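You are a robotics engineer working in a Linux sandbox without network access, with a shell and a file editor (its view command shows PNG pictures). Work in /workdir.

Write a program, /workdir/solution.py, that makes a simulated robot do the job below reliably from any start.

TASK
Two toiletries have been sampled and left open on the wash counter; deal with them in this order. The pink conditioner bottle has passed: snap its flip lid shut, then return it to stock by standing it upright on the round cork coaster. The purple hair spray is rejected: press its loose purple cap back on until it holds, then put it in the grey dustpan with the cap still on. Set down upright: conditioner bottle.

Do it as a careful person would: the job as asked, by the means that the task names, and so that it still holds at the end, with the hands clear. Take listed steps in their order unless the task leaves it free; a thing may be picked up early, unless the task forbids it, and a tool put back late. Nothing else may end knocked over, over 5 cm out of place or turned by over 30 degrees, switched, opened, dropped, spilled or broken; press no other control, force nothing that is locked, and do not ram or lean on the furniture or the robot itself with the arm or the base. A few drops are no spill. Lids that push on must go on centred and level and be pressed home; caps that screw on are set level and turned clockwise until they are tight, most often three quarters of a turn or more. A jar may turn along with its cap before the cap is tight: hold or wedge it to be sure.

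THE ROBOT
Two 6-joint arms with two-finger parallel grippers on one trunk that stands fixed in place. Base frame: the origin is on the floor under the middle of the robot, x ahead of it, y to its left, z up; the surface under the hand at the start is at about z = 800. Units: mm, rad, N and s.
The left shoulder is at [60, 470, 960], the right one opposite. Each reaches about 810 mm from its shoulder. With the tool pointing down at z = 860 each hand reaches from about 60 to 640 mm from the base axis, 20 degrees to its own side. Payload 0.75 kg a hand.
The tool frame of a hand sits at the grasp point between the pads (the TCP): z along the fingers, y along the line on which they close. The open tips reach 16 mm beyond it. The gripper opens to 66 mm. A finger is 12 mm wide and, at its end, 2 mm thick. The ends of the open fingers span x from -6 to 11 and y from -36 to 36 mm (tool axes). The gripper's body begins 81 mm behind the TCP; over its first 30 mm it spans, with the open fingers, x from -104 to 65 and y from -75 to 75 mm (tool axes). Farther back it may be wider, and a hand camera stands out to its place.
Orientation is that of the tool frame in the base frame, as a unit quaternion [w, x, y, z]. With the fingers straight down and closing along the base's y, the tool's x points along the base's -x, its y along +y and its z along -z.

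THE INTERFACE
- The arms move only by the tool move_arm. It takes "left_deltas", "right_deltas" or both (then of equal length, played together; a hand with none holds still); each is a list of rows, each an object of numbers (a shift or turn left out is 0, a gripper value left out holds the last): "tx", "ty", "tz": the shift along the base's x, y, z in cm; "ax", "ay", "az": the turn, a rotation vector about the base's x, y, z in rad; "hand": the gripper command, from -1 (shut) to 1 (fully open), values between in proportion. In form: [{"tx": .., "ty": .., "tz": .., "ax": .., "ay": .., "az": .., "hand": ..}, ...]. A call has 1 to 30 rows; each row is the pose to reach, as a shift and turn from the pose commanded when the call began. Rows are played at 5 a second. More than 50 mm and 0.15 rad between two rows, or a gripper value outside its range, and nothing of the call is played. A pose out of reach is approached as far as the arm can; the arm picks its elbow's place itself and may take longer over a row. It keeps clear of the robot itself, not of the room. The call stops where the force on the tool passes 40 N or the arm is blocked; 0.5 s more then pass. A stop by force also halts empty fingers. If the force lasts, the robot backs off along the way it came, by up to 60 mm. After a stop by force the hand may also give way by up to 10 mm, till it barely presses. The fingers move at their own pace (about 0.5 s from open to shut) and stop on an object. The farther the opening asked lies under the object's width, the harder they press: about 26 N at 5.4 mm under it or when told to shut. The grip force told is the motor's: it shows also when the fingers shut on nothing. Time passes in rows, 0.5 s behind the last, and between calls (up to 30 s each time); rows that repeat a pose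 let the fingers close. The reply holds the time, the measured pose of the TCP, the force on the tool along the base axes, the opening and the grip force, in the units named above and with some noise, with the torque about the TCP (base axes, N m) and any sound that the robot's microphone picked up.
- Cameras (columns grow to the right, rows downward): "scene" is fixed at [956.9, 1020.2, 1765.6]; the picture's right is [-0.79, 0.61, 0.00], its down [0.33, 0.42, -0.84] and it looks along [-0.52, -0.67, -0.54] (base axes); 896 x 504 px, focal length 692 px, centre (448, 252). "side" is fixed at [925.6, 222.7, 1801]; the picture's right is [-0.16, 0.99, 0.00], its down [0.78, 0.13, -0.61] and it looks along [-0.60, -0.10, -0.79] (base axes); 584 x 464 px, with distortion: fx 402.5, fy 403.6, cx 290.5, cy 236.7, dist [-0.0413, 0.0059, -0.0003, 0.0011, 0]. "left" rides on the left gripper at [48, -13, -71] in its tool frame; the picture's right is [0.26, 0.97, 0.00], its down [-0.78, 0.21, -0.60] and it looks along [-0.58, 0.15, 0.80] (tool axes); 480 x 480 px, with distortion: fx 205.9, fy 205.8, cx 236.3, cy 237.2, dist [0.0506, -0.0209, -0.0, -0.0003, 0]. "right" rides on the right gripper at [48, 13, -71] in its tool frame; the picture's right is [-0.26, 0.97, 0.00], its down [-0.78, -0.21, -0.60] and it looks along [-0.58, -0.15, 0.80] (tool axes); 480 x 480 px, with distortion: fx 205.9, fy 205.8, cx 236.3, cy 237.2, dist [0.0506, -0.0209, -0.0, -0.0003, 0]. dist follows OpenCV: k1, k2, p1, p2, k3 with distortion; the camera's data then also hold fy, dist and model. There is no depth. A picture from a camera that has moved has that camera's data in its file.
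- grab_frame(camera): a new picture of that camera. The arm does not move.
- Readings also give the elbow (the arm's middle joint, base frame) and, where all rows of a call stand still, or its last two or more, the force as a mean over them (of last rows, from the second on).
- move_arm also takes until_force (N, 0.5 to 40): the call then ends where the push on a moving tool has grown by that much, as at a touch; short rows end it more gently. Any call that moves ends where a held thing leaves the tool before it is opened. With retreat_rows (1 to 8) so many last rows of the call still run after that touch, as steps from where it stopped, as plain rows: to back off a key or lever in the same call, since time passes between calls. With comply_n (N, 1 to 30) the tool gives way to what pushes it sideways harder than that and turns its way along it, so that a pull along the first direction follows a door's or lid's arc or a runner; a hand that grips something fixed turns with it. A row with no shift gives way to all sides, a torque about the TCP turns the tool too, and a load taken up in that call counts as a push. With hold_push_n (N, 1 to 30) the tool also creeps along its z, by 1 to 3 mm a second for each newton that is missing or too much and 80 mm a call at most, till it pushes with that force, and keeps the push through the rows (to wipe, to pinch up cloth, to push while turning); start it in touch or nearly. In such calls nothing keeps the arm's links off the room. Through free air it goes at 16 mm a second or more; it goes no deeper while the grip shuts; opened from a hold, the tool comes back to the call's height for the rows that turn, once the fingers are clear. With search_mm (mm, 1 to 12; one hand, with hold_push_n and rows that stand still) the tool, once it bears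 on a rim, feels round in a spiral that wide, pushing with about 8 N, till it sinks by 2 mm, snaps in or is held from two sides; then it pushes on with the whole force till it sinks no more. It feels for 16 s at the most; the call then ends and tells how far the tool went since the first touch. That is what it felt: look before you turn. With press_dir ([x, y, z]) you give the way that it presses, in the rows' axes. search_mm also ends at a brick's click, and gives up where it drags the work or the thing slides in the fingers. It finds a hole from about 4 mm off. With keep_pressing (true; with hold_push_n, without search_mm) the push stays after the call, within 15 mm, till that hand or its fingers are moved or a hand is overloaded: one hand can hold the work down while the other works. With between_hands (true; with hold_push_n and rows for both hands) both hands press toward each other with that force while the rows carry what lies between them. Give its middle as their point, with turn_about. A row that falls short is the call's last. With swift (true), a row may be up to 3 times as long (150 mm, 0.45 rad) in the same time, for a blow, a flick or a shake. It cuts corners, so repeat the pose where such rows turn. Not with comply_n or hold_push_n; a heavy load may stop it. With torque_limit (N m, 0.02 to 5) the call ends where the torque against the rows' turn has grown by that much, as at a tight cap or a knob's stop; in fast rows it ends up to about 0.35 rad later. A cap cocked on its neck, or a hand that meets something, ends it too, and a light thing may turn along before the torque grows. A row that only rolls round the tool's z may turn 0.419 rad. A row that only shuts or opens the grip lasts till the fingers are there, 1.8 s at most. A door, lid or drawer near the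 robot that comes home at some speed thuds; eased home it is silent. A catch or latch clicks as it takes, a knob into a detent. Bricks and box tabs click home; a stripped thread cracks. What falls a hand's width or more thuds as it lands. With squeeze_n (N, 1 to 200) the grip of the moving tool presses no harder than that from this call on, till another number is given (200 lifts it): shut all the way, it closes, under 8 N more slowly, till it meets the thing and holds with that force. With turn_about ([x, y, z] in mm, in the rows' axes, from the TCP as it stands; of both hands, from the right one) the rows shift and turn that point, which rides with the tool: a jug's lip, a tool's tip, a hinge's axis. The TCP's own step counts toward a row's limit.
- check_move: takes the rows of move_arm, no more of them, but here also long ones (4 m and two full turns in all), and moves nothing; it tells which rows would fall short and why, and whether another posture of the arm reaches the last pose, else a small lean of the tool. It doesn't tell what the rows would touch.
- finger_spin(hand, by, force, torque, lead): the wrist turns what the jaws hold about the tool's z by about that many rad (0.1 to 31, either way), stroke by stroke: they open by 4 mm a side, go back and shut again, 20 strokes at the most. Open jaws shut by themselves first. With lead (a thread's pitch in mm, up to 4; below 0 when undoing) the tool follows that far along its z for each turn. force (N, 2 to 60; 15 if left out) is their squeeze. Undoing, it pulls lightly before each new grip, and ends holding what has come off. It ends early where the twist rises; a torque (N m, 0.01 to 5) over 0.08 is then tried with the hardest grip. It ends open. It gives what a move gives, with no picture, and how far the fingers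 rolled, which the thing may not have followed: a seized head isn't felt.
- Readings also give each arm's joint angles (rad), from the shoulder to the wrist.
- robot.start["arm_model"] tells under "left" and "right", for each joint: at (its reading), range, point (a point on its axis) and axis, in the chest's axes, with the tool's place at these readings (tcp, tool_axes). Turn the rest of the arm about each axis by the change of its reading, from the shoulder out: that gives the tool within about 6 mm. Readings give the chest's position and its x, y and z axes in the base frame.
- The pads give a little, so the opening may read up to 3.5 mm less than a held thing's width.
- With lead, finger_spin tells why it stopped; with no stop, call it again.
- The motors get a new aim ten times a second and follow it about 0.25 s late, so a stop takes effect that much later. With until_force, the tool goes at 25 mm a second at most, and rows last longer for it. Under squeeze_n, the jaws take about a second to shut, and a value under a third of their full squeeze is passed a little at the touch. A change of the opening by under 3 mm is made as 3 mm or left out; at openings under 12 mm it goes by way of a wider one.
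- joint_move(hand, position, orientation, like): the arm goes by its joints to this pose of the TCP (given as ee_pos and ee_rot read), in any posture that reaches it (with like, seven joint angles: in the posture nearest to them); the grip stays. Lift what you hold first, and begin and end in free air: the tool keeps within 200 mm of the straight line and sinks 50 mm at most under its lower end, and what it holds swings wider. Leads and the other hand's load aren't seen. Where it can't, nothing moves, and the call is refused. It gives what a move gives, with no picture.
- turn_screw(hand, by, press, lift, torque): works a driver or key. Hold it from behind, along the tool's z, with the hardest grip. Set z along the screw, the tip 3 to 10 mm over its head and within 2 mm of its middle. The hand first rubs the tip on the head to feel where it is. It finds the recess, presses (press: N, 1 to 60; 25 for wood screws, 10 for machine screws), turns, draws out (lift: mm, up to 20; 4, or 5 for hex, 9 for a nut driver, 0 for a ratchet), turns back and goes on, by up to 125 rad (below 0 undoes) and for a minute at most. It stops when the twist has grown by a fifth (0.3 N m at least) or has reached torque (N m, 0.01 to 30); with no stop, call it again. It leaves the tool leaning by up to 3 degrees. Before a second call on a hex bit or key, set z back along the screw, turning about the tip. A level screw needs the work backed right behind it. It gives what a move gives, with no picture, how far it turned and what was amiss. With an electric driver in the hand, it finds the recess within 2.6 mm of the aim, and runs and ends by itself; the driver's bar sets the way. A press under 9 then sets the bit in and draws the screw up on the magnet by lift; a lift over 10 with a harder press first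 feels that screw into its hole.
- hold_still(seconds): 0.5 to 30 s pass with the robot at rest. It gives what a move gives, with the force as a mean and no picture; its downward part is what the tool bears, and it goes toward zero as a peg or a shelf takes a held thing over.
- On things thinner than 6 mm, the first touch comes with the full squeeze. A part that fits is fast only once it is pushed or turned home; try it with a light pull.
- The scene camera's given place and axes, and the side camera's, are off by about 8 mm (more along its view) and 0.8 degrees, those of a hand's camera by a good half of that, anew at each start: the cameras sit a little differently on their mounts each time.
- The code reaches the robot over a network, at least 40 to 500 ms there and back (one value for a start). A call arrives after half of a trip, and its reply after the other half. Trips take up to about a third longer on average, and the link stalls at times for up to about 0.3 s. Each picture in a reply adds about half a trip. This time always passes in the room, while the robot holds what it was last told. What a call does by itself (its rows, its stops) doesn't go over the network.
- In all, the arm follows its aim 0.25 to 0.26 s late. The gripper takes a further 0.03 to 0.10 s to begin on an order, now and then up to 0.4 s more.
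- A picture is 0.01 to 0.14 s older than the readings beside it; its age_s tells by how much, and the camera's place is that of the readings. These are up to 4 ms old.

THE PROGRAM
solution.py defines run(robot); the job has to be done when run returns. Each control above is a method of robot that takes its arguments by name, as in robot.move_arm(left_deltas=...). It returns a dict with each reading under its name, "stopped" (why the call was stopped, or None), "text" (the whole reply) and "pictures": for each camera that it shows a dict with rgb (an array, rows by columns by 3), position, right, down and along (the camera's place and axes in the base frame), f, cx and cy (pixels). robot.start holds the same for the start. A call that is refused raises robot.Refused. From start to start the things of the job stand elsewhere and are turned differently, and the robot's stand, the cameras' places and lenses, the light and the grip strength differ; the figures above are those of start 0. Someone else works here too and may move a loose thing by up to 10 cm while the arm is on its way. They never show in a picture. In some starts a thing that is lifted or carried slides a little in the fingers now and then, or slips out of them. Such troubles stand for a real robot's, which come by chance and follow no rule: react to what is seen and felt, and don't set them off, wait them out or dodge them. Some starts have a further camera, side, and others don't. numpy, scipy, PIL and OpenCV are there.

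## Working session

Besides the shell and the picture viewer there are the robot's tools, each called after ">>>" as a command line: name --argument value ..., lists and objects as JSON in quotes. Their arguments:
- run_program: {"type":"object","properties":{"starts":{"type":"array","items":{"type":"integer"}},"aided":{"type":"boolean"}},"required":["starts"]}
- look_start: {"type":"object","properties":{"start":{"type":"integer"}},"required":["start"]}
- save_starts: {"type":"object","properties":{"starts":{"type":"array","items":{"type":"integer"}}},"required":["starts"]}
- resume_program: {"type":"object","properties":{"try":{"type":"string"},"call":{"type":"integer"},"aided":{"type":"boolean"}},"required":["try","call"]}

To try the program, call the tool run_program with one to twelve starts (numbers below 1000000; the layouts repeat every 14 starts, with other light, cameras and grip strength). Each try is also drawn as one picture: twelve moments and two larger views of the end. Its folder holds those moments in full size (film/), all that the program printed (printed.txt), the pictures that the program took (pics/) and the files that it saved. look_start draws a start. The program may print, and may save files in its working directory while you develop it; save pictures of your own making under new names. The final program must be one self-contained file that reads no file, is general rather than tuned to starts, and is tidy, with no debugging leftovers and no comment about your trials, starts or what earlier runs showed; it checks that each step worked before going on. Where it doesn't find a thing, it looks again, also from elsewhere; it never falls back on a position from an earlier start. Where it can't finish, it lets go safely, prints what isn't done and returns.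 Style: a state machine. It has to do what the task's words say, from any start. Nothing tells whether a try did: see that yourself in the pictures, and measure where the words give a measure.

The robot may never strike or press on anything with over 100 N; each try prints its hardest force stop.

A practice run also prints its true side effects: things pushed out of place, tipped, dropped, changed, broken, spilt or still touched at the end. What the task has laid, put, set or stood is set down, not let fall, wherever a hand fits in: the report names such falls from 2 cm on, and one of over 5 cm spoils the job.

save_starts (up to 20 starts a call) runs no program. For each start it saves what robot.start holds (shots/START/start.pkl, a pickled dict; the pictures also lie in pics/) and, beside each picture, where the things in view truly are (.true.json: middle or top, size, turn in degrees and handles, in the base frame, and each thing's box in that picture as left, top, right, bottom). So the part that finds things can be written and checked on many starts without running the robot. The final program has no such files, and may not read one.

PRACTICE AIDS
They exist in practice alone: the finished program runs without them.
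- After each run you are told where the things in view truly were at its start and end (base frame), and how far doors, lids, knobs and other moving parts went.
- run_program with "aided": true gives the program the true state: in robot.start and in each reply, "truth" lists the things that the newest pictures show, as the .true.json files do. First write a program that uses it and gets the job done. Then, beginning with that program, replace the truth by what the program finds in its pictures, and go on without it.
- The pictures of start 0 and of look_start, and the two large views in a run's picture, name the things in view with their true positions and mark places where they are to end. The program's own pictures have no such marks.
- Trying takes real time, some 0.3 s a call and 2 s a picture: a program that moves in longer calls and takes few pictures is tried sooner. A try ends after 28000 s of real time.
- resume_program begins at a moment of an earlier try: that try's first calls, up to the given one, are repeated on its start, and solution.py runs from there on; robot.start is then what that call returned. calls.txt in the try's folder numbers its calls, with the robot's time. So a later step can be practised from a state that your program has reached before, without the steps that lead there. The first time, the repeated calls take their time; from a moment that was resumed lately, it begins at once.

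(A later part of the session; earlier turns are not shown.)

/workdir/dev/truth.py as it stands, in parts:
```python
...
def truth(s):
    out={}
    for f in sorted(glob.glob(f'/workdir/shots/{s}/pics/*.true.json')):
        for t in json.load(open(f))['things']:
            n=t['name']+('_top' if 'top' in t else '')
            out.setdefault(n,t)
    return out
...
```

View /workdir/start0/pics/000_scene.png

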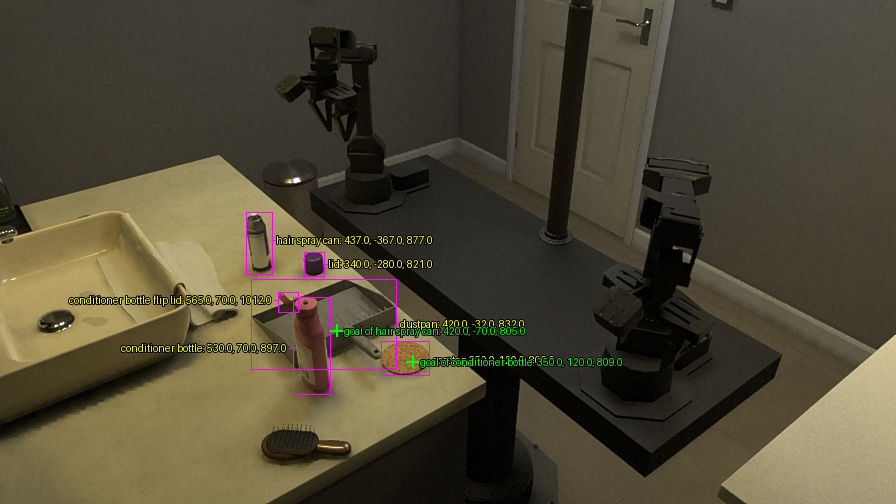

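View /workdir/start0/pics/000_side.png

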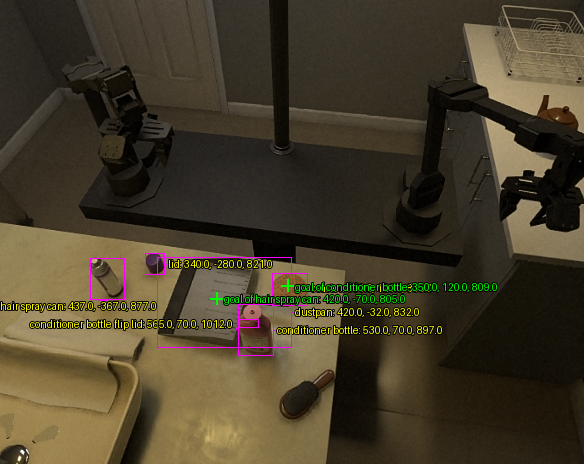

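```bash
cd /workdir && cat dev/g6.py; echo ------; cat dev/f4.py; echo -----; cat dev/sheet.py dev/truth.py dev/kin.py; echo; cat runs/008_start0/printed.txt | cut -c1-220 | head -120
```

```text
import sys; sys.path.insert(0,'dev')
from g3 import *; from truth import truth
S={}
def put(n,v,P,off,ref):
    q=v.project(P)+off; ok=lookup(v.free,q)>.99
    if ok.any(): S.setdefault(n,[]).append(lookup(v.f,q)[ok]-ref)
refs=[]
for s in range(60):
    d=shot(s)
    for c in('scene','side','right'):
        if c not in d['pictures']: print('no',c,s); continue
        v=mkv(d['pictures'][c],d,c) if c=='right' else View(d['pictures'][c])
        l=np.log(v.rgb+4); v.f=np.dstack([l[...,0]-l[...,1],l[...,2]-l[...,1],l[...,1]])
        G=np.stack(np.meshgrid(np.arange(280,600,10),np.arange(-450,300,10),[800.]),-1).reshape(-1,3); q=v.project(G); F=lookup(v.f,q)[lookup(v.free,q)>.99]
        ref=np.median(F[F[:,2]>np.percentile(F[:,2],60)],0); refs.append(ref)
        for t in json.load(open(f'shots/{s}/pics/000_{c}.true.json'))['things']:
            if 'box' not in t or 'size' not in t: continue
            ce=np.array(t['centre']); b=np.array(t['box'],float); bc=(b[:2]+b[2:])/2
            if b.min()<3 or b[2]>v.rgb.shape[1]-3 or b[3]>v.rgb.shape[0]-3: continue
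            off=bc-v.project(ce); n=t['name']; rng=np.random.default_rng(s); u=rng.uniform(-1,1,(12,3))
            if n=='lid': put('cap',v,ce+u*[10,10,12],off,ref)
            if n=='coaster':
                put('cork',v,ce+u*[25,25,0],off,ref); put('counter',v,ce+[120,90,0]+u*[90,20,0],off,ref); put('counter',v,ce+[10,-480,0]+u*[30,60,0],off,ref)
                put('pan',v,ce+[70,-190,0]+u*[60,40,0],off,ref); put('lip',v,ce+[70,-300,0]+u*[80,8,0],off,ref);  put('towel',v,ce+[240,-520,5]+u*[15,60,0],off,ref)
            if n=='conditioner bottle': put('pink',v,ce+[0,0,65]+u*[6,6,20],off,ref)
            if n=='hair spray can': put('can',v,ce+[0,0,-15]+u*[10,10,50],off,ref)
refs=np.array(refs); print(np.percentile(refs,[0,5,50,95,100],axis=0))
im=np.full((900,1800,3),255,np.uint8)
cols=dict(cap=(140,0,200),cork=(255,140,0),counter=(200,200,0),pan=(120,120,120),lip=(0,0,0),pink=(255,80,140),can=(0,120,255),towel=(0,200,0))
for n,L in S.items():
    F=np.concatenate(L); print(n,len(F),np.percentile(F,[10,50,90],axis=0).T.ravel())
    for f in F[::2]:
        cv2.circle(im,(int(300+f[0]*600),int(700-f[1]*600)),1,cols[n],-1); cv2.circle(im,(int(1650+f[2]*300),int(700-f[1]*600)),1,cols[n],-1)
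for k in range(-3,12): cv2.putText(im,'%.1f'%(k/10),(0,700-60*k),0,.4,(0,0,0)); cv2.putText(im,'%.1f'%(k/10),(300+60*k,890),0,.4,(0,0,0))
for k in range(-4,2): cv2.putText(im,'%.1f'%(k/2),(1650+150*k,890),0,.4,(0,0,0))
sheet([im],1,'dev/s.png')
------
import sys; sys.path.insert(0,'dev')
from vis import *; from data import *; from sheet import sheet
from scipy.optimize import least_squares
def fingers(g,op):
    x0,x1,t0,bx0,bx1,bt,zt,gap,bgap=g
    one=np.array([[x,y+op/2,z] for z,xs,ys in((zt,(x0,x1),(gap,gap+t0)),(-25,(bx0,bx1),(bgap,bt))) for x in xs for y in ys])
    return np.r_[one,one*[1,-1,1]]
parts=[np.arange(8),np.arange(8,16)]
g=np.array([-2,8,1.5,-14,17,16,13,0.5,2.5])
V=[]
def add(key,pic,r,side):
    p,R,op=tcp(r,side); v=View(pic); v.origin=(v.origin-p)@R; v.axes=v.axes@R
    v.cue=np.clip(1-v.rgb.mean(2)/100,0,1); V.append((key,v,op))
for s in range(60):
    d=shot(s)
    for side in('right','left'): add((s,side),d['pictures'][side],d,side)
n0=len(V)
for run in('004_start0','006_start0'):
    for i,pic,r,T in logged(run,"left")[1:10]:
        if r["left_opening"]>5 or i<10: add((0,"left"),pic,r,"left"); V[-1][1].cue=None
us=lambda P:(P[:,2]>-15)
def shape(g,op,x): return (fingers(g,op)-[48,0,-71])@turn(x[3:6]).T+[48,0,-71]+x[:3]
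X={}
for it in range(10):
    D=[]
    for n,(key,v,op) in enumerate(V):
        if n<n0:
            best=None
            starts=[X[key]] if it>0 else [np.r_[a,b,0,0,0,0] for a in(-6,0,6) for b in(-6,0,6)]
            for x0 in starts:
                x,q,L=fit(v,lambda x:shape(g,op,x),parts,x0,[4,4,4,0,0,0],24 if it<1 else 9,v.cue,us)
                if best is None or q>best[1]: best=x,q,L
            x,q,L=best; X[key]=x
        else: q=1
        L=Outline(v,shape(g,op,X[key]),parts,us); sg=[5,4,3,3,2,2,1.5,1.5,1,1][it]
        m,w=match(*L.edges(18,v.cue),np.zeros(len(L.at)),sg)
        if q>.6: D.append((key,op,L,m,w,q))
    keys=sorted({d[0] for d in D}); K={k:i for i,k in enumerate(keys)}
    u=np.r_[g,np.concatenate([X[k] for k in keys])]
    for _ in range(2):
        H=np.zeros((len(u),)*2); b=np.zeros(len(u)); ss=[]
        for key,op,L,m,w,q in D:
            idx=np.r_[0:9,9+6*K[key]:15+6*K[key]]; f=lambda y:L.offsets(shape(y[:9],op,y[9:])); y=u[idx]; f0=f(y)
            J=np.column_stack([(f(y+1e-3*e)-f0)/1e-3 for e in np.eye(15)])
            H[np.ix_(idx,idx)]+=.3*(J.T*w)@J; b[idx]+=.3*(J.T*w)@(m-f0); ss.append(np.sqrt(np.mean(w*(m-f0)**2)))
        sd=np.r_[[3,3,.5,9,9,9,9,9,9],np.tile([4,3,4,.005,.005,.005],len(keys))]; mu=np.r_[-6,6,2,-14,14,13,16,0,0,np.zeros(6*len(keys))]
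        H+=np.diag(sd**-2.); b+=(mu-u)/sd**2
        u+=np.linalg.solve(H,b)
    g=u[:9]; U=u[9:].reshape(-1,6)
    for k in keys: X[k]=U[K[k]]
    print(it,g,len(D),np.mean(ss),'mean',U.mean(0)*[1,1,1,57,57,57],'sd',U.std(0)*[1,1,1,57,57,57],np.mean([d[5] for d in D]))
for sd in('left','right'): print(sd,np.mean([X[k] for k in keys if k[1]==sd],0)*[1,1,1,57,57,57],X[0,sd]*[1,1,1,57,57,57])
sheet([show(v,[Outline(v,shape(g,op,X[key]),parts,us)],2,(120,160,360,320),.5) for key,v,op in V[n0:n0+16]],4,'dev/s.png')
-----
import sys,glob,numpy as np,cv2
from PIL import Image
def sheet(ims,cols,out,labels=None):
    h=max(i.shape[0] for i in ims); w=max(i.shape[1] for i in ims)
    rows=(len(ims)+cols-1)//cols; S=np.zeros((rows*h,cols*w,3),np.uint8)
    for k,i in enumerate(ims):
        i=np.ascontiguousarray(i[...,:3]).copy()
        if labels: cv2.putText(i,str(labels[k]),(4,16),0,.5,(0,255,0),1)
        S[k//cols*h:k//cols*h+i.shape[0],k%cols*w:k%cols*w+i.shape[1]]=i
    Image.fromarray(S).save(out)
if __name__=='__main__':
    cols=int(sys.argv[1]); k=float(sys.argv[2]); fs=sys.argv[3:]
    sheet([cv2.resize(np.array(Image.open(f).convert('RGB')),None,fx=k,fy=k,interpolation=cv2.INTER_AREA if k<1 else cv2.INTER_CUBIC) for f in fs],cols,'/workdir/dev/s.png',[f.split('/')[-1] for f in fs])
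import json,glob,pickle,sys,os
def truth(s):
    out={}
    for f in sorted(glob.glob(f'/workdir/shots/{s}/pics/*.true.json')):
        for t in json.load(open(f))['things']:
            n=t['name']+('_top' if 'top' in t else '')
            out.setdefault(n,t)
    return out
if __name__=='__main__':
  for s in range(20):
    T=truth(s); d=pickle.load(open(f'/workdir/shots/{s}/start.pkl','rb'))
    print('==',s,list(d['pictures']),d['left_ee_pos'],d['right_ee_pos'],d['pictures']['scene']['position'],d['pictures']['scene']['f'], d['chest position'])
    for n,t in sorted(T.items()):
        print('   ',n,{k:v for k,v in t.items() if k not in('name','box','tilt','moves')})
import numpy as np
from scipy.spatial.transform import Rotation as Rot
def fk(model, q, chest=np.array([0,0,960.])):
    R=np.eye(3); t=np.zeros(3); pts=[]
    for at,p,a,qi in zip(model['at'],model['point'],model['axis'],q):
        p=np.array(p); a=np.array(a)
        pts.append(R@p+t+chest)
        if not a.any(): continue
        Ri=Rot.from_rotvec(a/np.linalg.norm(a)*(qi-at)).as_matrix()
        t=t+R@(p-Ri@p); R=R@Ri
    return R@np.array(model['tcp'])+t+chest, R@np.array(model['tool_axes']).T, pts
if __name__=='__main__':
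    import pickle
    d=pickle.load(open('/workdir/shots/0/start.pkl','rb'))
    np.set_printoptions(precision=3,suppress=True)
    for h in('left','right'):
        m=d['arm_model'][h]
        p,R,pts=fk(m,[0]*7); print(h,p,'\n',R,'\n',np.array(pts))
def fkj(model,q,chest=np.array([0,0,960.])):
    R=np.eye(3); t=np.zeros(3); P=[];A=[]
    for at,p,a,qi in zip(model['at'],model['point'],model['axis'],q):
        p=np.array(p); a=np.array(a,float)
        if a.any(): a/=np.linalg.norm(a)
        P.append(R@p+t+chest); A.append(R@a)
        Ri=Rot.from_rotvec(a*(qi-at)).as_matrix()
        t=t+R@(p-Ri@p); R=R@Ri
    p=R@np.array(model['tcp'])+t+chest; A=np.array(A)
    return p,Rot.from_matrix(R@np.array(model['tool_axes']).T),np.vstack([np.cross(A,p-np.array(P)).T,A.T])
def ik(model,p,R,q):
    q=np.array(q,float)
    for i in range(60):
        p0,R0,J=fkj(model,q); e=np.r_[p-p0,200*(R*R0.inv()).as_rotvec()]; J=J*np.array([1,1,1,200,200,200])[:,None]
        if np.abs(e).max()<.01: break
        dq=np.linalg.solve(J.T@J+25*np.eye(7),J.T@e); q+=dq*min(1,.3/np.abs(dq).max())
    return q

1 right moved [  80.6 -178.4 -126.1] err [-0.9  0.1 -1.1] [-0.5  0.7  0.1] F [9.4, 3.3, 5.4] op 66.0 0.2  
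2 pic right
3 right moved [ 34.    7.  -55.7] err [-1.  -2.2 -1.5] [ 0.1  0.1 -0.2] F [1.4, 0.9, 7.5] op 66.0 0.0  
4 pic right
5 right moved [-119.    58.8    6.2] err [1.4 0.  1.4] [ 0.7 -0.6 -0.2] F [9.0, 5.1, 2.3] op 66.0 0.1  
6 pic right
7 right moved [   1.4    5.  -110. ] err [-3.   1.  -1.5] [-0.3  0.3  0.7] F [1.0, 1.2, 7.6] op 66.0 0.0  
8 pic right
9 right moved [ 29.6  14.2 -31.7] err [ 0.2 -2.6 -1.4] [-0.2  0.3 -0.5] F [-7.9, -6.2, 5.9] op 66.0 0.2  
10 pic right
11 right moved [ 24.2  20.1 -31.7] err [-1.9 -0.4 -1.3] [-0.2  0.2 -0.2] F [-7.4, -4.9, 6.8] op 66.0 0.1  
12 pic right
       {'centre': [342.0, -281.0, 821.0], 'yaw': -91.0, 'tilt': 0}
13 right grip 0 op 44.7 25.1 
14 pic right
       {'centre': [347.0, -287.0, 823.0], 'yaw': -91.0, 'tilt': 2}
15 right moved [ 3.2 -1.7 62.4] err [ 2.2 -0.4  0.9] [ 0.1 -0.3 -0.5] F [-1.9, 0.3, -11.2] op 44.4 25.0  
16 pic right
       {'centre': [348.0, -287.0, 882.0], 'yaw': -92.0, 'tilt': 2}
17 right moved [ -0.9   0.4 114.3] err [1.3 0.  0.2] [ 0.1 -0.4  0.1] F [0.7, 1.6, -9.7] op 44.4 25.1  
       {'centre': [349.0, -289.0, 996.0], 'yaw': -92.0, 'tilt': 2}
18 right moved [ 93.5 -87.8  -4.9] err [-2.2 -0.8 -1.7] [-0.   0.8  0.2] F [-10.7, -2.4, -2.1] op 44.4 24.6  
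19 pic right
       {'centre': [439.0, -372.0, 991.0], 'yaw': -110.0, 'tilt': 2} {'centre': [437.0, -367.0, 877.0], 'yaw': -88.0, 'tilt': 0}
20 right moved [-0.6  4.9 -5.7] err [ 1.4 -0.1  0.3] [-0.1  0.3 -0.2] F [1.1, 0.6, 6.6] op 44.4 25.2  
21 pic right
       {'centre': [438.0, -367.0, 985.0], 'yaw': -110.0, 'tilt': 2} {'centre': [437.0, -367.0, 877.0], 'yaw': -88.0, 'tilt': 0}
22 right moved [-1.   1.2  0.1] err [-0.   1.2  0.1] [-0.  -0.5 -0. ] F [13.5, 2.5, 0.7] op 44.4 24.9  
23 pic right
       {'centre': [437.0, -366.0, 985.0], 'yaw': -110.0, 'tilt': 3} {'centre': [437.0, -367.0, 877.0], 'yaw': -88.0, 'tilt': 0}
24 right moved [  0.   -0.8 -10.9] err [-0.   0.2 -0.9] [ 0.   0.4 -0.2] F [-0.6, 1.4, 5.7] op 45.6 26.1  
       {'centre': [437.0, -367.0, 974.0], 'yaw': -110.0, 'tilt': 2} {'centre': [437.0, -367.0, 877.0], 'yaw': -88.0, 'tilt': 0}
25 pic right
26 right moved [-0.9  0.6 -8.3] err [-0.9  0.6  0.7] [0.  0.2 0.5] F [1.6, 2.8, 5.7] op 46.2 26.0  
       {'centre': [436.0, -367.0, 966.0], 'yaw': -109.0, 'tilt': 2} {'centre': [437.0, -367.0, 877.0], 'yaw': -88.0, 'tilt': 0}
27 pic right
28 right moved [ 0.7  0.4 -7.3] err [-0.3  0.4  0.7] [ 0.  -0.3  0.1] F [1.2, 1.3, 7.4] op 46.2 25.7  
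       {'centre': [437.0, -367.0, 959.0], 'yaw': -110.0, 'tilt': 3} {'centre': [437.0, -367.0, 877.0], 'yaw': -88.0, 'tilt': 0}
29 pic right
30 right moved [-0.9 -1.7 -7.8] err [-0.9 -1.7 -0.8] [-0.2  0.  -0.4] F [1.5, -0.4, 7.0] op 46.2 26.3  
       {'centre': [436.0, -368.0, 951.0], 'yaw': -110.0, 'tilt': 2} {'centre': [437.0, -367.0, 877.0], 'yaw': -88.0, 'tilt': 0}
31 pic right
32 right moved [ 2.5  0.  -4.9] err [ 1.5 -1.   0.1] [-0.1 -0.1 -0.4] F [2.1, -0.7, 7.5] op 46.2 26.3  
       {'centre': [439.0, -369.0, 946.0], 'yaw': -110.0, 'tilt': 2} {'centre': [438.0, -368.0, 877.0], 'yaw': -89.0, 'tilt': 0}
33 pic right
34 right moved [ 0.1  2.9 -1. ] err [2.1 0.9 5. ] [ 0.1 -0.9  0.3] F [2.5, 0.8, 11.6] op 46.2 26.3  
       {'centre': [439.0, -366.0, 945.0], 'yaw': -110.0, 'tilt': 3} {'centre': [439.0, -366.0, 877.0], 'yaw': -89.0, 'tilt': 1}
35 pic right
   TEXT ['heard: snap']
36 right moved [ 1.2  0.3 -1.2] err [3.2 1.3 9.8] [ 0.1 -2.   0.7] F [-5.1, -4.3, 15.4] op 46.2 26.1  
       {'centre': [441.0, -366.0, 944.0], 'yaw': -109.0, 'tilt': 0} {'centre': [440.0, -366.0, 877.0], 'yaw': -88.0, 'tilt': 1}
37 pic right
38 4 [ 435.6 -360.2  951.1] [-4.6, -5.1, 10.9] None
       {'centre': [440.0, -366.0, 944.0], 'yaw': -110.0, 'tilt': 1} {'centre': [439.0, -366.0, 877.0], 'yaw': -88.0, 'tilt': 1}
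39 pic right
40 8 [ 435.6 -360.1  951.1] [-2.8, -0.4, 17.8] None
       {'centre': [440.0, -366.0, 944.0], 'yaw': -110.0, 'tilt': 1} {'centre': [439.0, -366.0, 877.0], 'yaw': -88.0, 'tilt': 1}
41 pic right
42 12 [ 435.7 -359.9  951. ] [-3.4, -2.4, 15.8] None
       {'centre': [440.0, -366.0, 944.0], 'yaw': -110.0, 'tilt': 1} {'centre': [440.0, -366.0, 877.0], 'yaw': -88.0, 'tilt': 1}
43 pic right
44 16 [ 437.7 -359.1  950.9] [-2.8, 0.2, 25.1] None
       {'centre': [443.0, -365.0, 945.0], 'yaw': -109.0, 'tilt': 1} {'centre': [441.0, -365.0, 878.0], 'yaw': -88.0, 'tilt': 1}
45 pic right
46 20 [ 440.5 -358.1  951. ] [-6.1, 1.4, 28.9] None
       {'centre': [446.0, -364.0, 945.0], 'yaw': -109.0, 'tilt': 3} {'centre': [443.0, -365.0, 878.0], 'yaw': -88.0, 'tilt': 3}
47 pic right
48 25 [ 444.4 -355.9  951.1] [-8.0, 8.1, 33.7] None
       {'centre': [451.0, -362.0, 945.0], 'yaw': -108.0, 'tilt': 4} {'centre': [446.0, -364.0, 878.0], 'yaw': -87.0, 'tilt': 4}
49 pic right
50 right moved [-10.3  -3.2  -1.7] err [-10.3  -3.2 -26.7] [-1.4  3.7  0. ] F [-1.4, 0.2, -4.1] op 46.2 25.9  
       {'centre': [437.0, -364.0, 944.0], 'yaw': -111.0, 'tilt': 0} {'centre': [437.0, -364.0, 877.0], 'yaw': -89.0, 'tilt': 0}
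51 pic right
```

```bash
cd /workdir && cat runs/006_start0/printed.txt | cut -c1-200 | head -90; echo ======; cat runs/007_start0/printed.txt | cut -c1-200 | head -70; ls runs/006_start0/pics runs/007_start0/pics runs/008_start0/pics | head -120 | tr '\n' ' '
```

```text
1 left moved [ 185.1 -389.9  -14.4] err [-0.4 -0.9 -2.2] [0.7 0.7 0.2] F [-12.1, 5.0, -3.8] op 66.0 0.0  
2 left moved [ 60.5 -59.4 -99.3] err [ 0.1 -0.3 -3.5] [-0.3 -0.1  0.1] F [-15.2, 3.4, -0.5] op 66.0 0.0  
3 pic left
4 left moved [ 36.8 -41.6  -5. ] err [-1.3 -1.9 -3.7] [ 0.2 -0.   0.2] F [-18.1, 5.2, 1.6] op 30.0 0.1  
5 left moved [1.2 1.6 2.5] err [-0.1 -0.3 -1.2] [-0.2  0.2 -0. ] F [-17.5, 4.2, 1.8] op 30.0 0.1  
6 pic left
7 left moved [ -1.9 -31.4   0.7] err [-2.  -1.7 -0.5] [-0.1  0.2 -0.6] F [-19.2, 8.0, 1.6] op 30.0 0.0  
8 pic left
9 left moved [  0.5 -23.2  -0.6] err [-1.5 -0.9 -1.1] [ 0.   0.1 -0.2] F [-21.1, 9.3, 1.8] op 30.0 0.1  
10 pic left
       {'centre': [530.0, 70.0, 897.0], 'yaw': -90.0, 'tilt': 0} {'centre': [565.0, 70.0, 1012.0], 'now': 120.0}
11 left grip 0 op 9.6 10.1 {'squeeze_n': 3}
12 pic left
       {'centre': [530.0, 70.0, 897.0], 'yaw': -90.0, 'tilt': 0} {'centre': [566.0, 70.0, 1011.0], 'now': 124.0}
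13 left moved [-6.7  0.8  6.2] err [-0.6 -0.5  2. ] [ 0.   0.1 -0.2] F [23.4, -9.6, -6.6] op 9.6 9.7  
       {'centre': [532.0, 70.0, 898.0], 'yaw': -90.0, 'tilt': 1} {'centre': [565.0, 70.0, 1014.0], 'now': 107.2}
14 pic left
15 left moved [-5.8  0.2  3. ] err [ 0.4 -0.3  3. ] [-0.  -0.5 -0.2] F [23.1, -9.1, -5.3] op 9.6 9.3  
       {'centre': [535.0, 70.0, 898.0], 'yaw': -89.0, 'tilt': 3} {'centre': [565.0, 71.0, 1016.0], 'now': 90.0}
16 pic left
17 left moved [-7.2  0.2 -0.4] err [ 0.3 -0.1  2.4] [ 0.  -0.3 -0.2] F [21.6, -8.7, -4.0] op 9.6 9.4  
       {'centre': [537.0, 70.0, 898.0], 'yaw': -89.0, 'tilt': 4} {'centre': [564.0, 71.0, 1016.0], 'now': 73.9}
18 pic left
19 left moved [-7.   0.4 -3.3] err [0.3 0.3 0.8] [-0.2 -0.3 -0.1] F [20.9, -7.6, -4.7] op 9.6 9.6  
       {'centre': [539.0, 70.0, 898.0], 'yaw': -88.0, 'tilt': 5} {'centre': [563.0, 72.0, 1015.0], 'now': 57.5}
20 pic left
21 left moved [-4.7  0.4 -3.3] err [-0.1  0.7 -0.4] [-0.1  0.2 -0.1] F [20.7, -8.5, -5.3] op 9.6 9.4  
       {'centre': [540.0, 70.0, 898.0], 'yaw': -87.0, 'tilt': 6} {'centre': [561.0, 72.0, 1014.0], 'now': 47.5}
22 pic left
23 left grip 16 op 15.6 0.1 
       {'centre': [538.0, 69.0, 898.0], 'yaw': -87.0, 'tilt': 4} {'centre': [557.0, 70.0, 1014.0], 'now': 50.1}
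24 pic left
25 left moved [ 4.3 40.5 -0.9] err [ 3.1  2.3 -1.2] [-0.   0.5  0.5] F [19.0, -7.4, -5.2] op 15.6 0.0  
       {'centre': [527.0, 69.0, 898.0], 'yaw': -87.0, 'tilt': 2} {'centre': [538.0, 70.0, 1017.0], 'now': 61.7}
26 pic left
======
2 pic scene
       {'centre': [530.0, 69.0, 897.0], 'yaw': -87.0, 'tilt': 0} {'centre': [545.0, 70.0, 1016.0], 'now': 61.7}
3 left moved [-10.9  20.7  35. ] err [-1.5 -0.6 13.7] [-0.2 -1.6 -0.5] F [3.1, 0.3, -8.5] op 0.0 20.1  {'squeeze_n': 200}
4 pic left
5 left moved [  8.  -58.   -4.8] err [-1.5 -0.6 -1.1] [ 0.3  0.  -0. ] F [-15.8, 9.7, -2.2] op 0.0 20.3  
6 pic left
7 left moved [ -1.9   0.3 -15.4] err [-1.4 -0.3 -1.5] [ 0.3  0.4 -0.3] F [2.4, -0.7, 6.4] op 0.0 20.2  
8 pic left
       {'centre': [530.0, 69.0, 897.0], 'yaw': -87.0, 'tilt': 0} {'centre': [542.0, 70.0, 1015.0], 'now': 52.8}
9 left moved [-3.8  0.6 -3.5] err [0.8 0.3 5. ] [-0.3 -0.3  0.4] F [20.0, -8.6, -1.0] op 0.0 20.2  
10 pic left
       {'centre': [530.0, 69.0, 897.0], 'yaw': -87.0, 'tilt': 0} {'centre': [539.0, 70.0, 1013.0], 'now': 44.8}
11 left moved [ -6.7   1.  -14.1] err [0.1 1.3 0.9] [ 0.1 -0.4  0.3] F [20.4, -7.9, -1.1] op 0.0 20.8  
12 pic left
       {'centre': [530.0, 69.0, 897.0], 'yaw': -87.0, 'tilt': 0} {'centre': [531.0, 69.0, 1004.0], 'now': 11.1}
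   TEXT ['heard: click']
13 left moved [-0.4 -1.5 -4.6] err [-0.3 -0.2  3.3] [-0.4 -0.1  0. ] F [-2.3, 0.1, 5.9] op 0.0 20.6  
14 pic left
       {'centre': [530.0, 69.0, 897.0], 'yaw': -87.0, 'tilt': 0} {'centre': [530.0, 69.0, 1000.0], 'now': -0.0}
15 4 [ 523.8   79.9 1011.1] [2.7, -1.3, 8.4] None
       {'centre': [530.0, 69.0, 897.0], 'yaw': -87.0, 'tilt': 0} {'centre': [530.0, 69.0, 1000.0], 'now': -0.0}
16 pic left
17 left moved [ 0.2  0.1 29.1] err [ 0.2  0.1 -0.9] [ 0.3 -0.6  0.1] F [1.7, -1.0, -8.6] op 0.0 20.8  
       {'centre': [530.0, 69.0, 897.0], 'yaw': -87.0, 'tilt': 0} {'centre': [530.0, 69.0, 1000.0], 'now': -0.0}
18 pic left
19 left moved [  6.8  70.2 -12. ] err [ 0.8  1.2 -1.8] [0.4 0.3 0.1] F [18.7, -6.8, -1.8] op 66.0 0.0  
       {'centre': [530.0, 69.0, 897.0], 'yaw': -87.0, 'tilt': 0} {'centre': [530.0, 69.0, 1000.0], 'now': -0.0}
20 pic left
21 left moved [  0.2   0.  -49.7] err [ 1.   1.2 -1.5] [-0.2  0.5  0.3] F [-18.0, 3.5, 0.1] op 66.0 0.1  
22 pic left
23 left moved [ -5.8 -81.3 -52.1] err [-4.8 -0.1 -3.6] [ 0.4 -0.  -0.8] F [-16.5, 8.9, 1.7] op 66.0 0.0  
24 pic left
       {'centre': [530.0, 69.0, 897.0], 'yaw': -87.0, 'tilt': 0}
25 left grip 0 op 43.2 25.1 
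       {'centre': [534.0, 69.0, 898.0], 'yaw': -87.0, 'tilt': 1}
26 pic left
27 left moved [ 5.   4.1 91.4] err [ 1.9  2.1 -1.9] [0.6 0.3 0. ] F [1.9, -2.7, -10.8] op 43.2 25.7  
       {'centre': [536.0, 74.0, 988.0], 'yaw': -87.0, 'tilt': 2}
28 pic left
29 pic scene
30 left moved [-182.6   48.5    0.1] err [-0.7 -0.4 -1.8] [ 0.2  0.1 -0.3] F [14.4, -7.8, -5.1] op 43.2 26.1  
       {'centre': [355.0, 119.0, 988.0], 'yaw': -87.0, 'tilt': 2}
31 pic left
32 left moved [ -0.5   0.3 -63.7] err [-1.2 -0.1  4.5] [-0.1  0.1 -0.2] F [1.1, 0.7, 2.7] op 43.2 25.5  
       {'centre': [357.0, 119.0, 925.0], 'yaw': -86.0, 'tilt': 1}
33 pic left
34 left moved [  0.3   0.1 -12.9] err [-0.9  0.  -0.4] [-0.1  0.2 -0.3] F [1.2, -0.1, 3.4] op 43.2 26.2  
       {'centre': [358.0, 119.0, 912.0], 'yaw': -86.0, 'tilt': 1}
35 left moved [ 1.8  0.1 -7. ] err [ 0.9  0.1 -1.4] [-0.3 -0.1  0.5] F [1.8, 0.8, 2.2] op 43.2 25.8  
       {'centre': [361.0, 119.0, 905.0], 'yaw': -85.0, 'tilt': 1}
36 left moved [-1.3  0.  -1.7] err [-0.4  0.1  2.9] [-0.3 -0.4  0.1] F [-3.1, 1.0, 4.4] op 43.2 25.7  
       {'centre': [360.0, 119.0, 903.0], 'yaw': -85.0, 'tilt': 1}
37 left moved [ 0.5 -0.8 -0.5] err [ 0.1 -0.7  8.4] [-0.7 -0.3  0.3] F [-5.1, 4.9, 10.9] op 43.2 26.5  
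       {'centre': [360.0, 119.0, 903.0], 'yaw': -85.0, 'tilt': 1}
38 left grip 66 op 66.0 0.0 
       {'centre': [358.0, 118.0, 903.0], 'yaw': -85.0, 'tilt': 0}
39 left moved [ 2.6 67.8 40.7] err [ 2.6 -1.5  0.7] [ 0.1 -0.2  0.5] F [12.8, -6.5, -5.7] op 66.0 0.0  
       {'centre': [358.0, 118.0, 903.0], 'yaw': -85.0, 'tilt': 0} {'centre': [358.0, 118.0, 1006.0], 'now': -0.0}
40 pic left
runs/006_start0/pics: 000_left.json 000_left.png 000_right.json 000_right.png 000_scene.json 000_scene.png 000_side.json 000_side.png 004_left.json 004_left.png 007_left.json 007_left.png 010_left.json 010_left.png 012_left.json 012_left.png 014_left.json 014_left.png 017_left.json 017_left.png 019_left.json 019_left.png 021_left.json 021_left.png 023_left.json 023_left.png 026_left.json 026_left.png 028_left.json 028_left.png 030_left.json 030_left.png  runs/007_start0/pics: 033_scene.json 033_scene.png 035_left.json 035_left.png 037_left.json 037_left.png 040_left.json 040_left.png 042_left.json 042_left.png 044_left.json 044_left.png 046_left.json 046_left.png 049_left.json 049_left.png 051_left.json 051_left.png 053_left.json 053_left.png 055_left.json 055_left.png 058_left.json 058_left.png 060_left.json 060_left.png 062_left.json 062_left.png 063_scene.json 063_scene.png 065_left.json 065_left.png 067_left.json 067_left.png 076_left.json 076_left.png  runs/008_start0/pics: 000_left.json 000_left.png 000_right.json 000_right.png 000_scene.json 000_scene.png 000_side.json 000_side.png 002_right.json 002_right.png 004_right.json 004_right.png 007_right.json 007_right.png 009_right.json 009_right.png 011_right.json 011_right.png 014_right.json 014_right.png 016_right.json 016_right.png 018_right.json 018_right.png 022_right.json 022_right.png 024_right.json 024_right.png 026_right.json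 026_right.png 029_right.json 029_right.png 031_right.json 031_right.png 033_right.json 033_right.png 035_right.json 035_right.png 038_right.json 038_right.png 040_right.json 040_right.png 042_right.json 042_right.png 045_right.json 045_right.png 047_right.json 
```

```bash
cd /workdir && python3 - <<'E'
import sys; sys.path.insert(0,'dev')
from truth import truth
import pickle, numpy as np
for s in range(14):
    T={}
    for k in range(s,60,14): T.update(truth(k))
    d=pickle.load(open(f'shots/{s}/start.pkl','rb'))
    print(s,'L',d['left_ee_pos'],'R',d['right_ee_pos'],{n:(t.get('centre'),t.get('yaw'),t.get('now')) for n,t in T.items() if n in('conditioner bottle','hair spray can','lid','conditioner bottle flip lid')})
print(truth(0))
E
```

```text
0 L [284.5, 619.0, 1132.2] R [287.3, -207.1, 1175.7] {'conditioner bottle flip lid': ([565.0, 70.0, 1012.0], None, 120.0), 'conditioner bottle': ([530.0, 70.0, 897.0], -90.0, None), 'hair spray can': ([437.0, -367.0, 877.0], -88.0, None), 'lid': ([340.0, -280.0, 821.0], -90.0, None)}
1 L [373.1, 661.2, 1124.5] R [309.8, -172.2, 1140.1] {'conditioner bottle flip lid': ([515.0, 70.0, 1012.0], None, 120.0), 'conditioner bottle': ([480.0, 70.0, 897.0], -90.0, None), 'hair spray can': ([295.0, -378.0, 877.0], 127.0, None), 'lid': ([290.0, -280.0, 821.0], -90.0, None)}
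2 L [335.0, 305.4, 1140.9] R [300.3, -469.7, 1158.2] {'conditioner bottle flip lid': ([565.0, 270.0, 1012.0], None, 120.0), 'conditioner bottle': ([530.0, 270.0, 897.0], -90.0, None), 'hair spray can': ([442.0, -159.0, 877.0], 61.0, None), 'lid': ([340.0, -80.0, 821.0], -90.0, None)}
3 L [285.2, 617.7, 1129.9] R [297.2, -192.0, 1140.5] {'conditioner bottle flip lid': ([515.0, 70.0, 1012.0], None, 120.0), 'conditioner bottle': ([480.0, 70.0, 897.0], -90.0, None), 'hair spray can': ([417.0, -340.0, 877.0], 152.0, None), 'lid': ([290.0, -280.0, 821.0], -90.0, None)}
4 L [257.9, 652.3, 1133.0] R [261.4, -125.2, 1139.5] {'conditioner bottle flip lid': ([565.0, 120.0, 1012.0], None, 120.0), 'conditioner bottle': ([530.0, 120.0, 897.0], -90.0, None), 'hair spray can': ([418.0, -204.0, 877.0], -2.0, None), 'lid': ([340.0, -230.0, 821.0], -90.0, None)}
5 L [284.0, 618.8, 1131.9] R [282.1, -214.5, 1140.7] {'conditioner bottle flip lid': ([565.0, 70.0, 1012.0], None, 120.0), 'conditioner bottle': ([530.0, 70.0, 897.0], -90.0, None), 'hair spray can': ([422.0, -358.0, 877.0], -20.0, None), 'lid': ([340.0, -280.0, 821.0], -90.0, None)}
6 L [310.3, 171.3, 1139.9] R [268.8, -109.9, 1139.9] {'conditioner bottle flip lid': ([515.0, 170.0, 1012.0], None, 120.0), 'conditioner bottle': ([480.0, 170.0, 897.0], -90.0, None), 'hair spray can': ([410.0, -209.0, 877.0], 58.0, None), 'lid': ([290.0, -180.0, 821.0], -90.0, None)}
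7 L [271.0, 636.9, 1130.8] R [262.3, -123.3, 1139.9] {'conditioner bottle flip lid': ([515.0, 120.0, 1012.0], None, 120.0), 'conditioner bottle': ([480.0, 120.0, 897.0], -90.0, None), 'hair spray can': ([369.0, -343.0, 877.0], -137.0, None), 'lid': ([290.0, -230.0, 821.0], -90.0, None)}
8 L [372.8, 662.3, 1127.7] R [301.9, -184.7, 1140.5] {'conditioner bottle flip lid': ([515.0, 70.0, 1012.0], None, 120.0), 'conditioner bottle': ([480.0, 70.0, 897.0], -90.0, None), 'hair spray can': ([414.0, -394.0, 877.0], 173.0, None), 'lid': ([290.0, -280.0, 821.0], -90.0, None)}
9 L [265.6, 643.2, 1130.3] R [305.8, -178.7, 1139.7] {'conditioner bottle flip lid': ([565.0, 120.0, 1012.0], None, 120.0), 'conditioner bottle': ([530.0, 120.0, 897.0], -90.0, None), 'hair spray can': ([479.0, -303.0, 877.0], 177.0, None), 'lid': ([340.0, -230.0, 821.0], -90.0, None)}
10 L [216.1, 689.5, 1161.6] R [300.5, -470.5, 1158.3] {'conditioner bottle flip lid': ([515.0, 220.0, 1012.0], None, 120.0), 'conditioner bottle': ([480.0, 220.0, 897.0], -90.0, None), 'hair spray can': ([373.0, -170.0, 877.0], -39.0, None), 'lid': ([290.0, -130.0, 821.0], -90.0, None)}
11 L [269.5, 638.5, 1131.7] R [256.6, -134.1, 1140.1] {'conditioner bottle flip lid': ([565.0, 120.0, 1012.0], None, 120.0), 'conditioner bottle': ([530.0, 120.0, 897.0], -90.0, None), 'hair spray can': ([424.0, -344.0, 877.0], -33.0, None), 'lid': ([340.0, -230.0, 821.0], -90.0, None)}
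12 L [245.0, 664.5, 1131.7] R [263.8, -120.7, 1139.4] {'conditioner bottle flip lid': ([515.0, 170.0, 1012.0], None, 120.0), 'conditioner bottle': ([480.0, 170.0, 897.0], -90.0, None), 'hair spray can': ([377.0, -263.0, 877.0], 76.0, None), 'lid': ([290.0, -180.0, 821.0], -90.0, None)}
13 L [267.8, 640.9, 1130.7] R [265.7, -116.2, 1139.8] {'conditioner bottle flip lid': ([515.0, 120.0, 1012.0], None, 120.0), 'conditioner bottle': ([480.0, 120.0, 897.0], -90.0, None), 'hair spray can': ([352.0, -313.0, 877.0], -155.0, None), 'lid': ([290.0, -230.0, 821.0], -90.0, None)}
{'conditioner bottle flip lid': {'name': 'conditioner bottle flip lid', 'centre': [565.0, 70.0, 1012.0], 'handles': [[572.0, 70.0, 1033.0]], 'moves': 'turns', 'axis': [0.0, 1.0, 0.0], 'pivot': [551.0, 70.0, 996.0], 'now': 120.0, 'shut_open': [0.0, 150.0]}, 'conditioner bottle': {'name': 'conditioner bottle', 'centre': [530.0, 70.0, 897.0], 'size': [76.0, 44.0, 195.0], 'yaw': -90.0, 'tilt': 0, 'foot_top_z': [800.0, 995.0], 'box': [-26, 161, -18, 179]}, 'coaster': {'name': 'coaster', 'centre': [350.0, 120.0, 803.0], 'size': [100.0, 100.0, 6.0], 'yaw': -90.0, 'tilt': 0, 'foot_top_z': [800.0, 806.0], 'box': [-24, 62, -11, 104]}, 'hair spray can': {'name': 'hair spray can', 'centre': [437.0, -367.0, 877.0], 'size': [48.0, 48.0, 154.0], 'yaw': -88.0, 'tilt': 0, 'foot_top_z': [800.0, 954.0]}, 'dustpan_top': {'name': 'dustpan', 'top': [420.0, -70.0, 805.0], 'size': [143.0, 202.0], 'yaw': -90.0}, 'lid': {'name': 'lid', 'centre': [340.0, -280.0, 821.0], 'size': [48.0, 48.0, 43.0], 'yaw': -90.0, 'tilt': 0, 'foot_top_z': [800.0, 843.0]}, 'dustpan': {'name': 'dustpan', 'centre': [420.0, -32.0, 832.0], 'size': [343.0, 245.0, 64.0], 'yaw': -90.0, 'tilt': 0, 'foot_top_z': [800.0, 864.0], 'handles': [[420.0, 87.0, 849.0]]}}
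```

```bash
cd /workdir && python3 dev/sheet.py 4 0.9 runs/006_start0/pics/0{04,07,12,14,23,30}_left.png runs/007_start0/pics/0{37,40,46,55,58,62,65,67,76}_left.png runs/008_start0/pics/022_right.png && cp dev/s.png dev/s1.png; python3 dev/sheet.py 4 0.9 runs/008_start0/pics/0{02,04,07,09,11,14,16,18,22,24,26,29,31,35,40,42}_right.png
```

```text
(no output)
```

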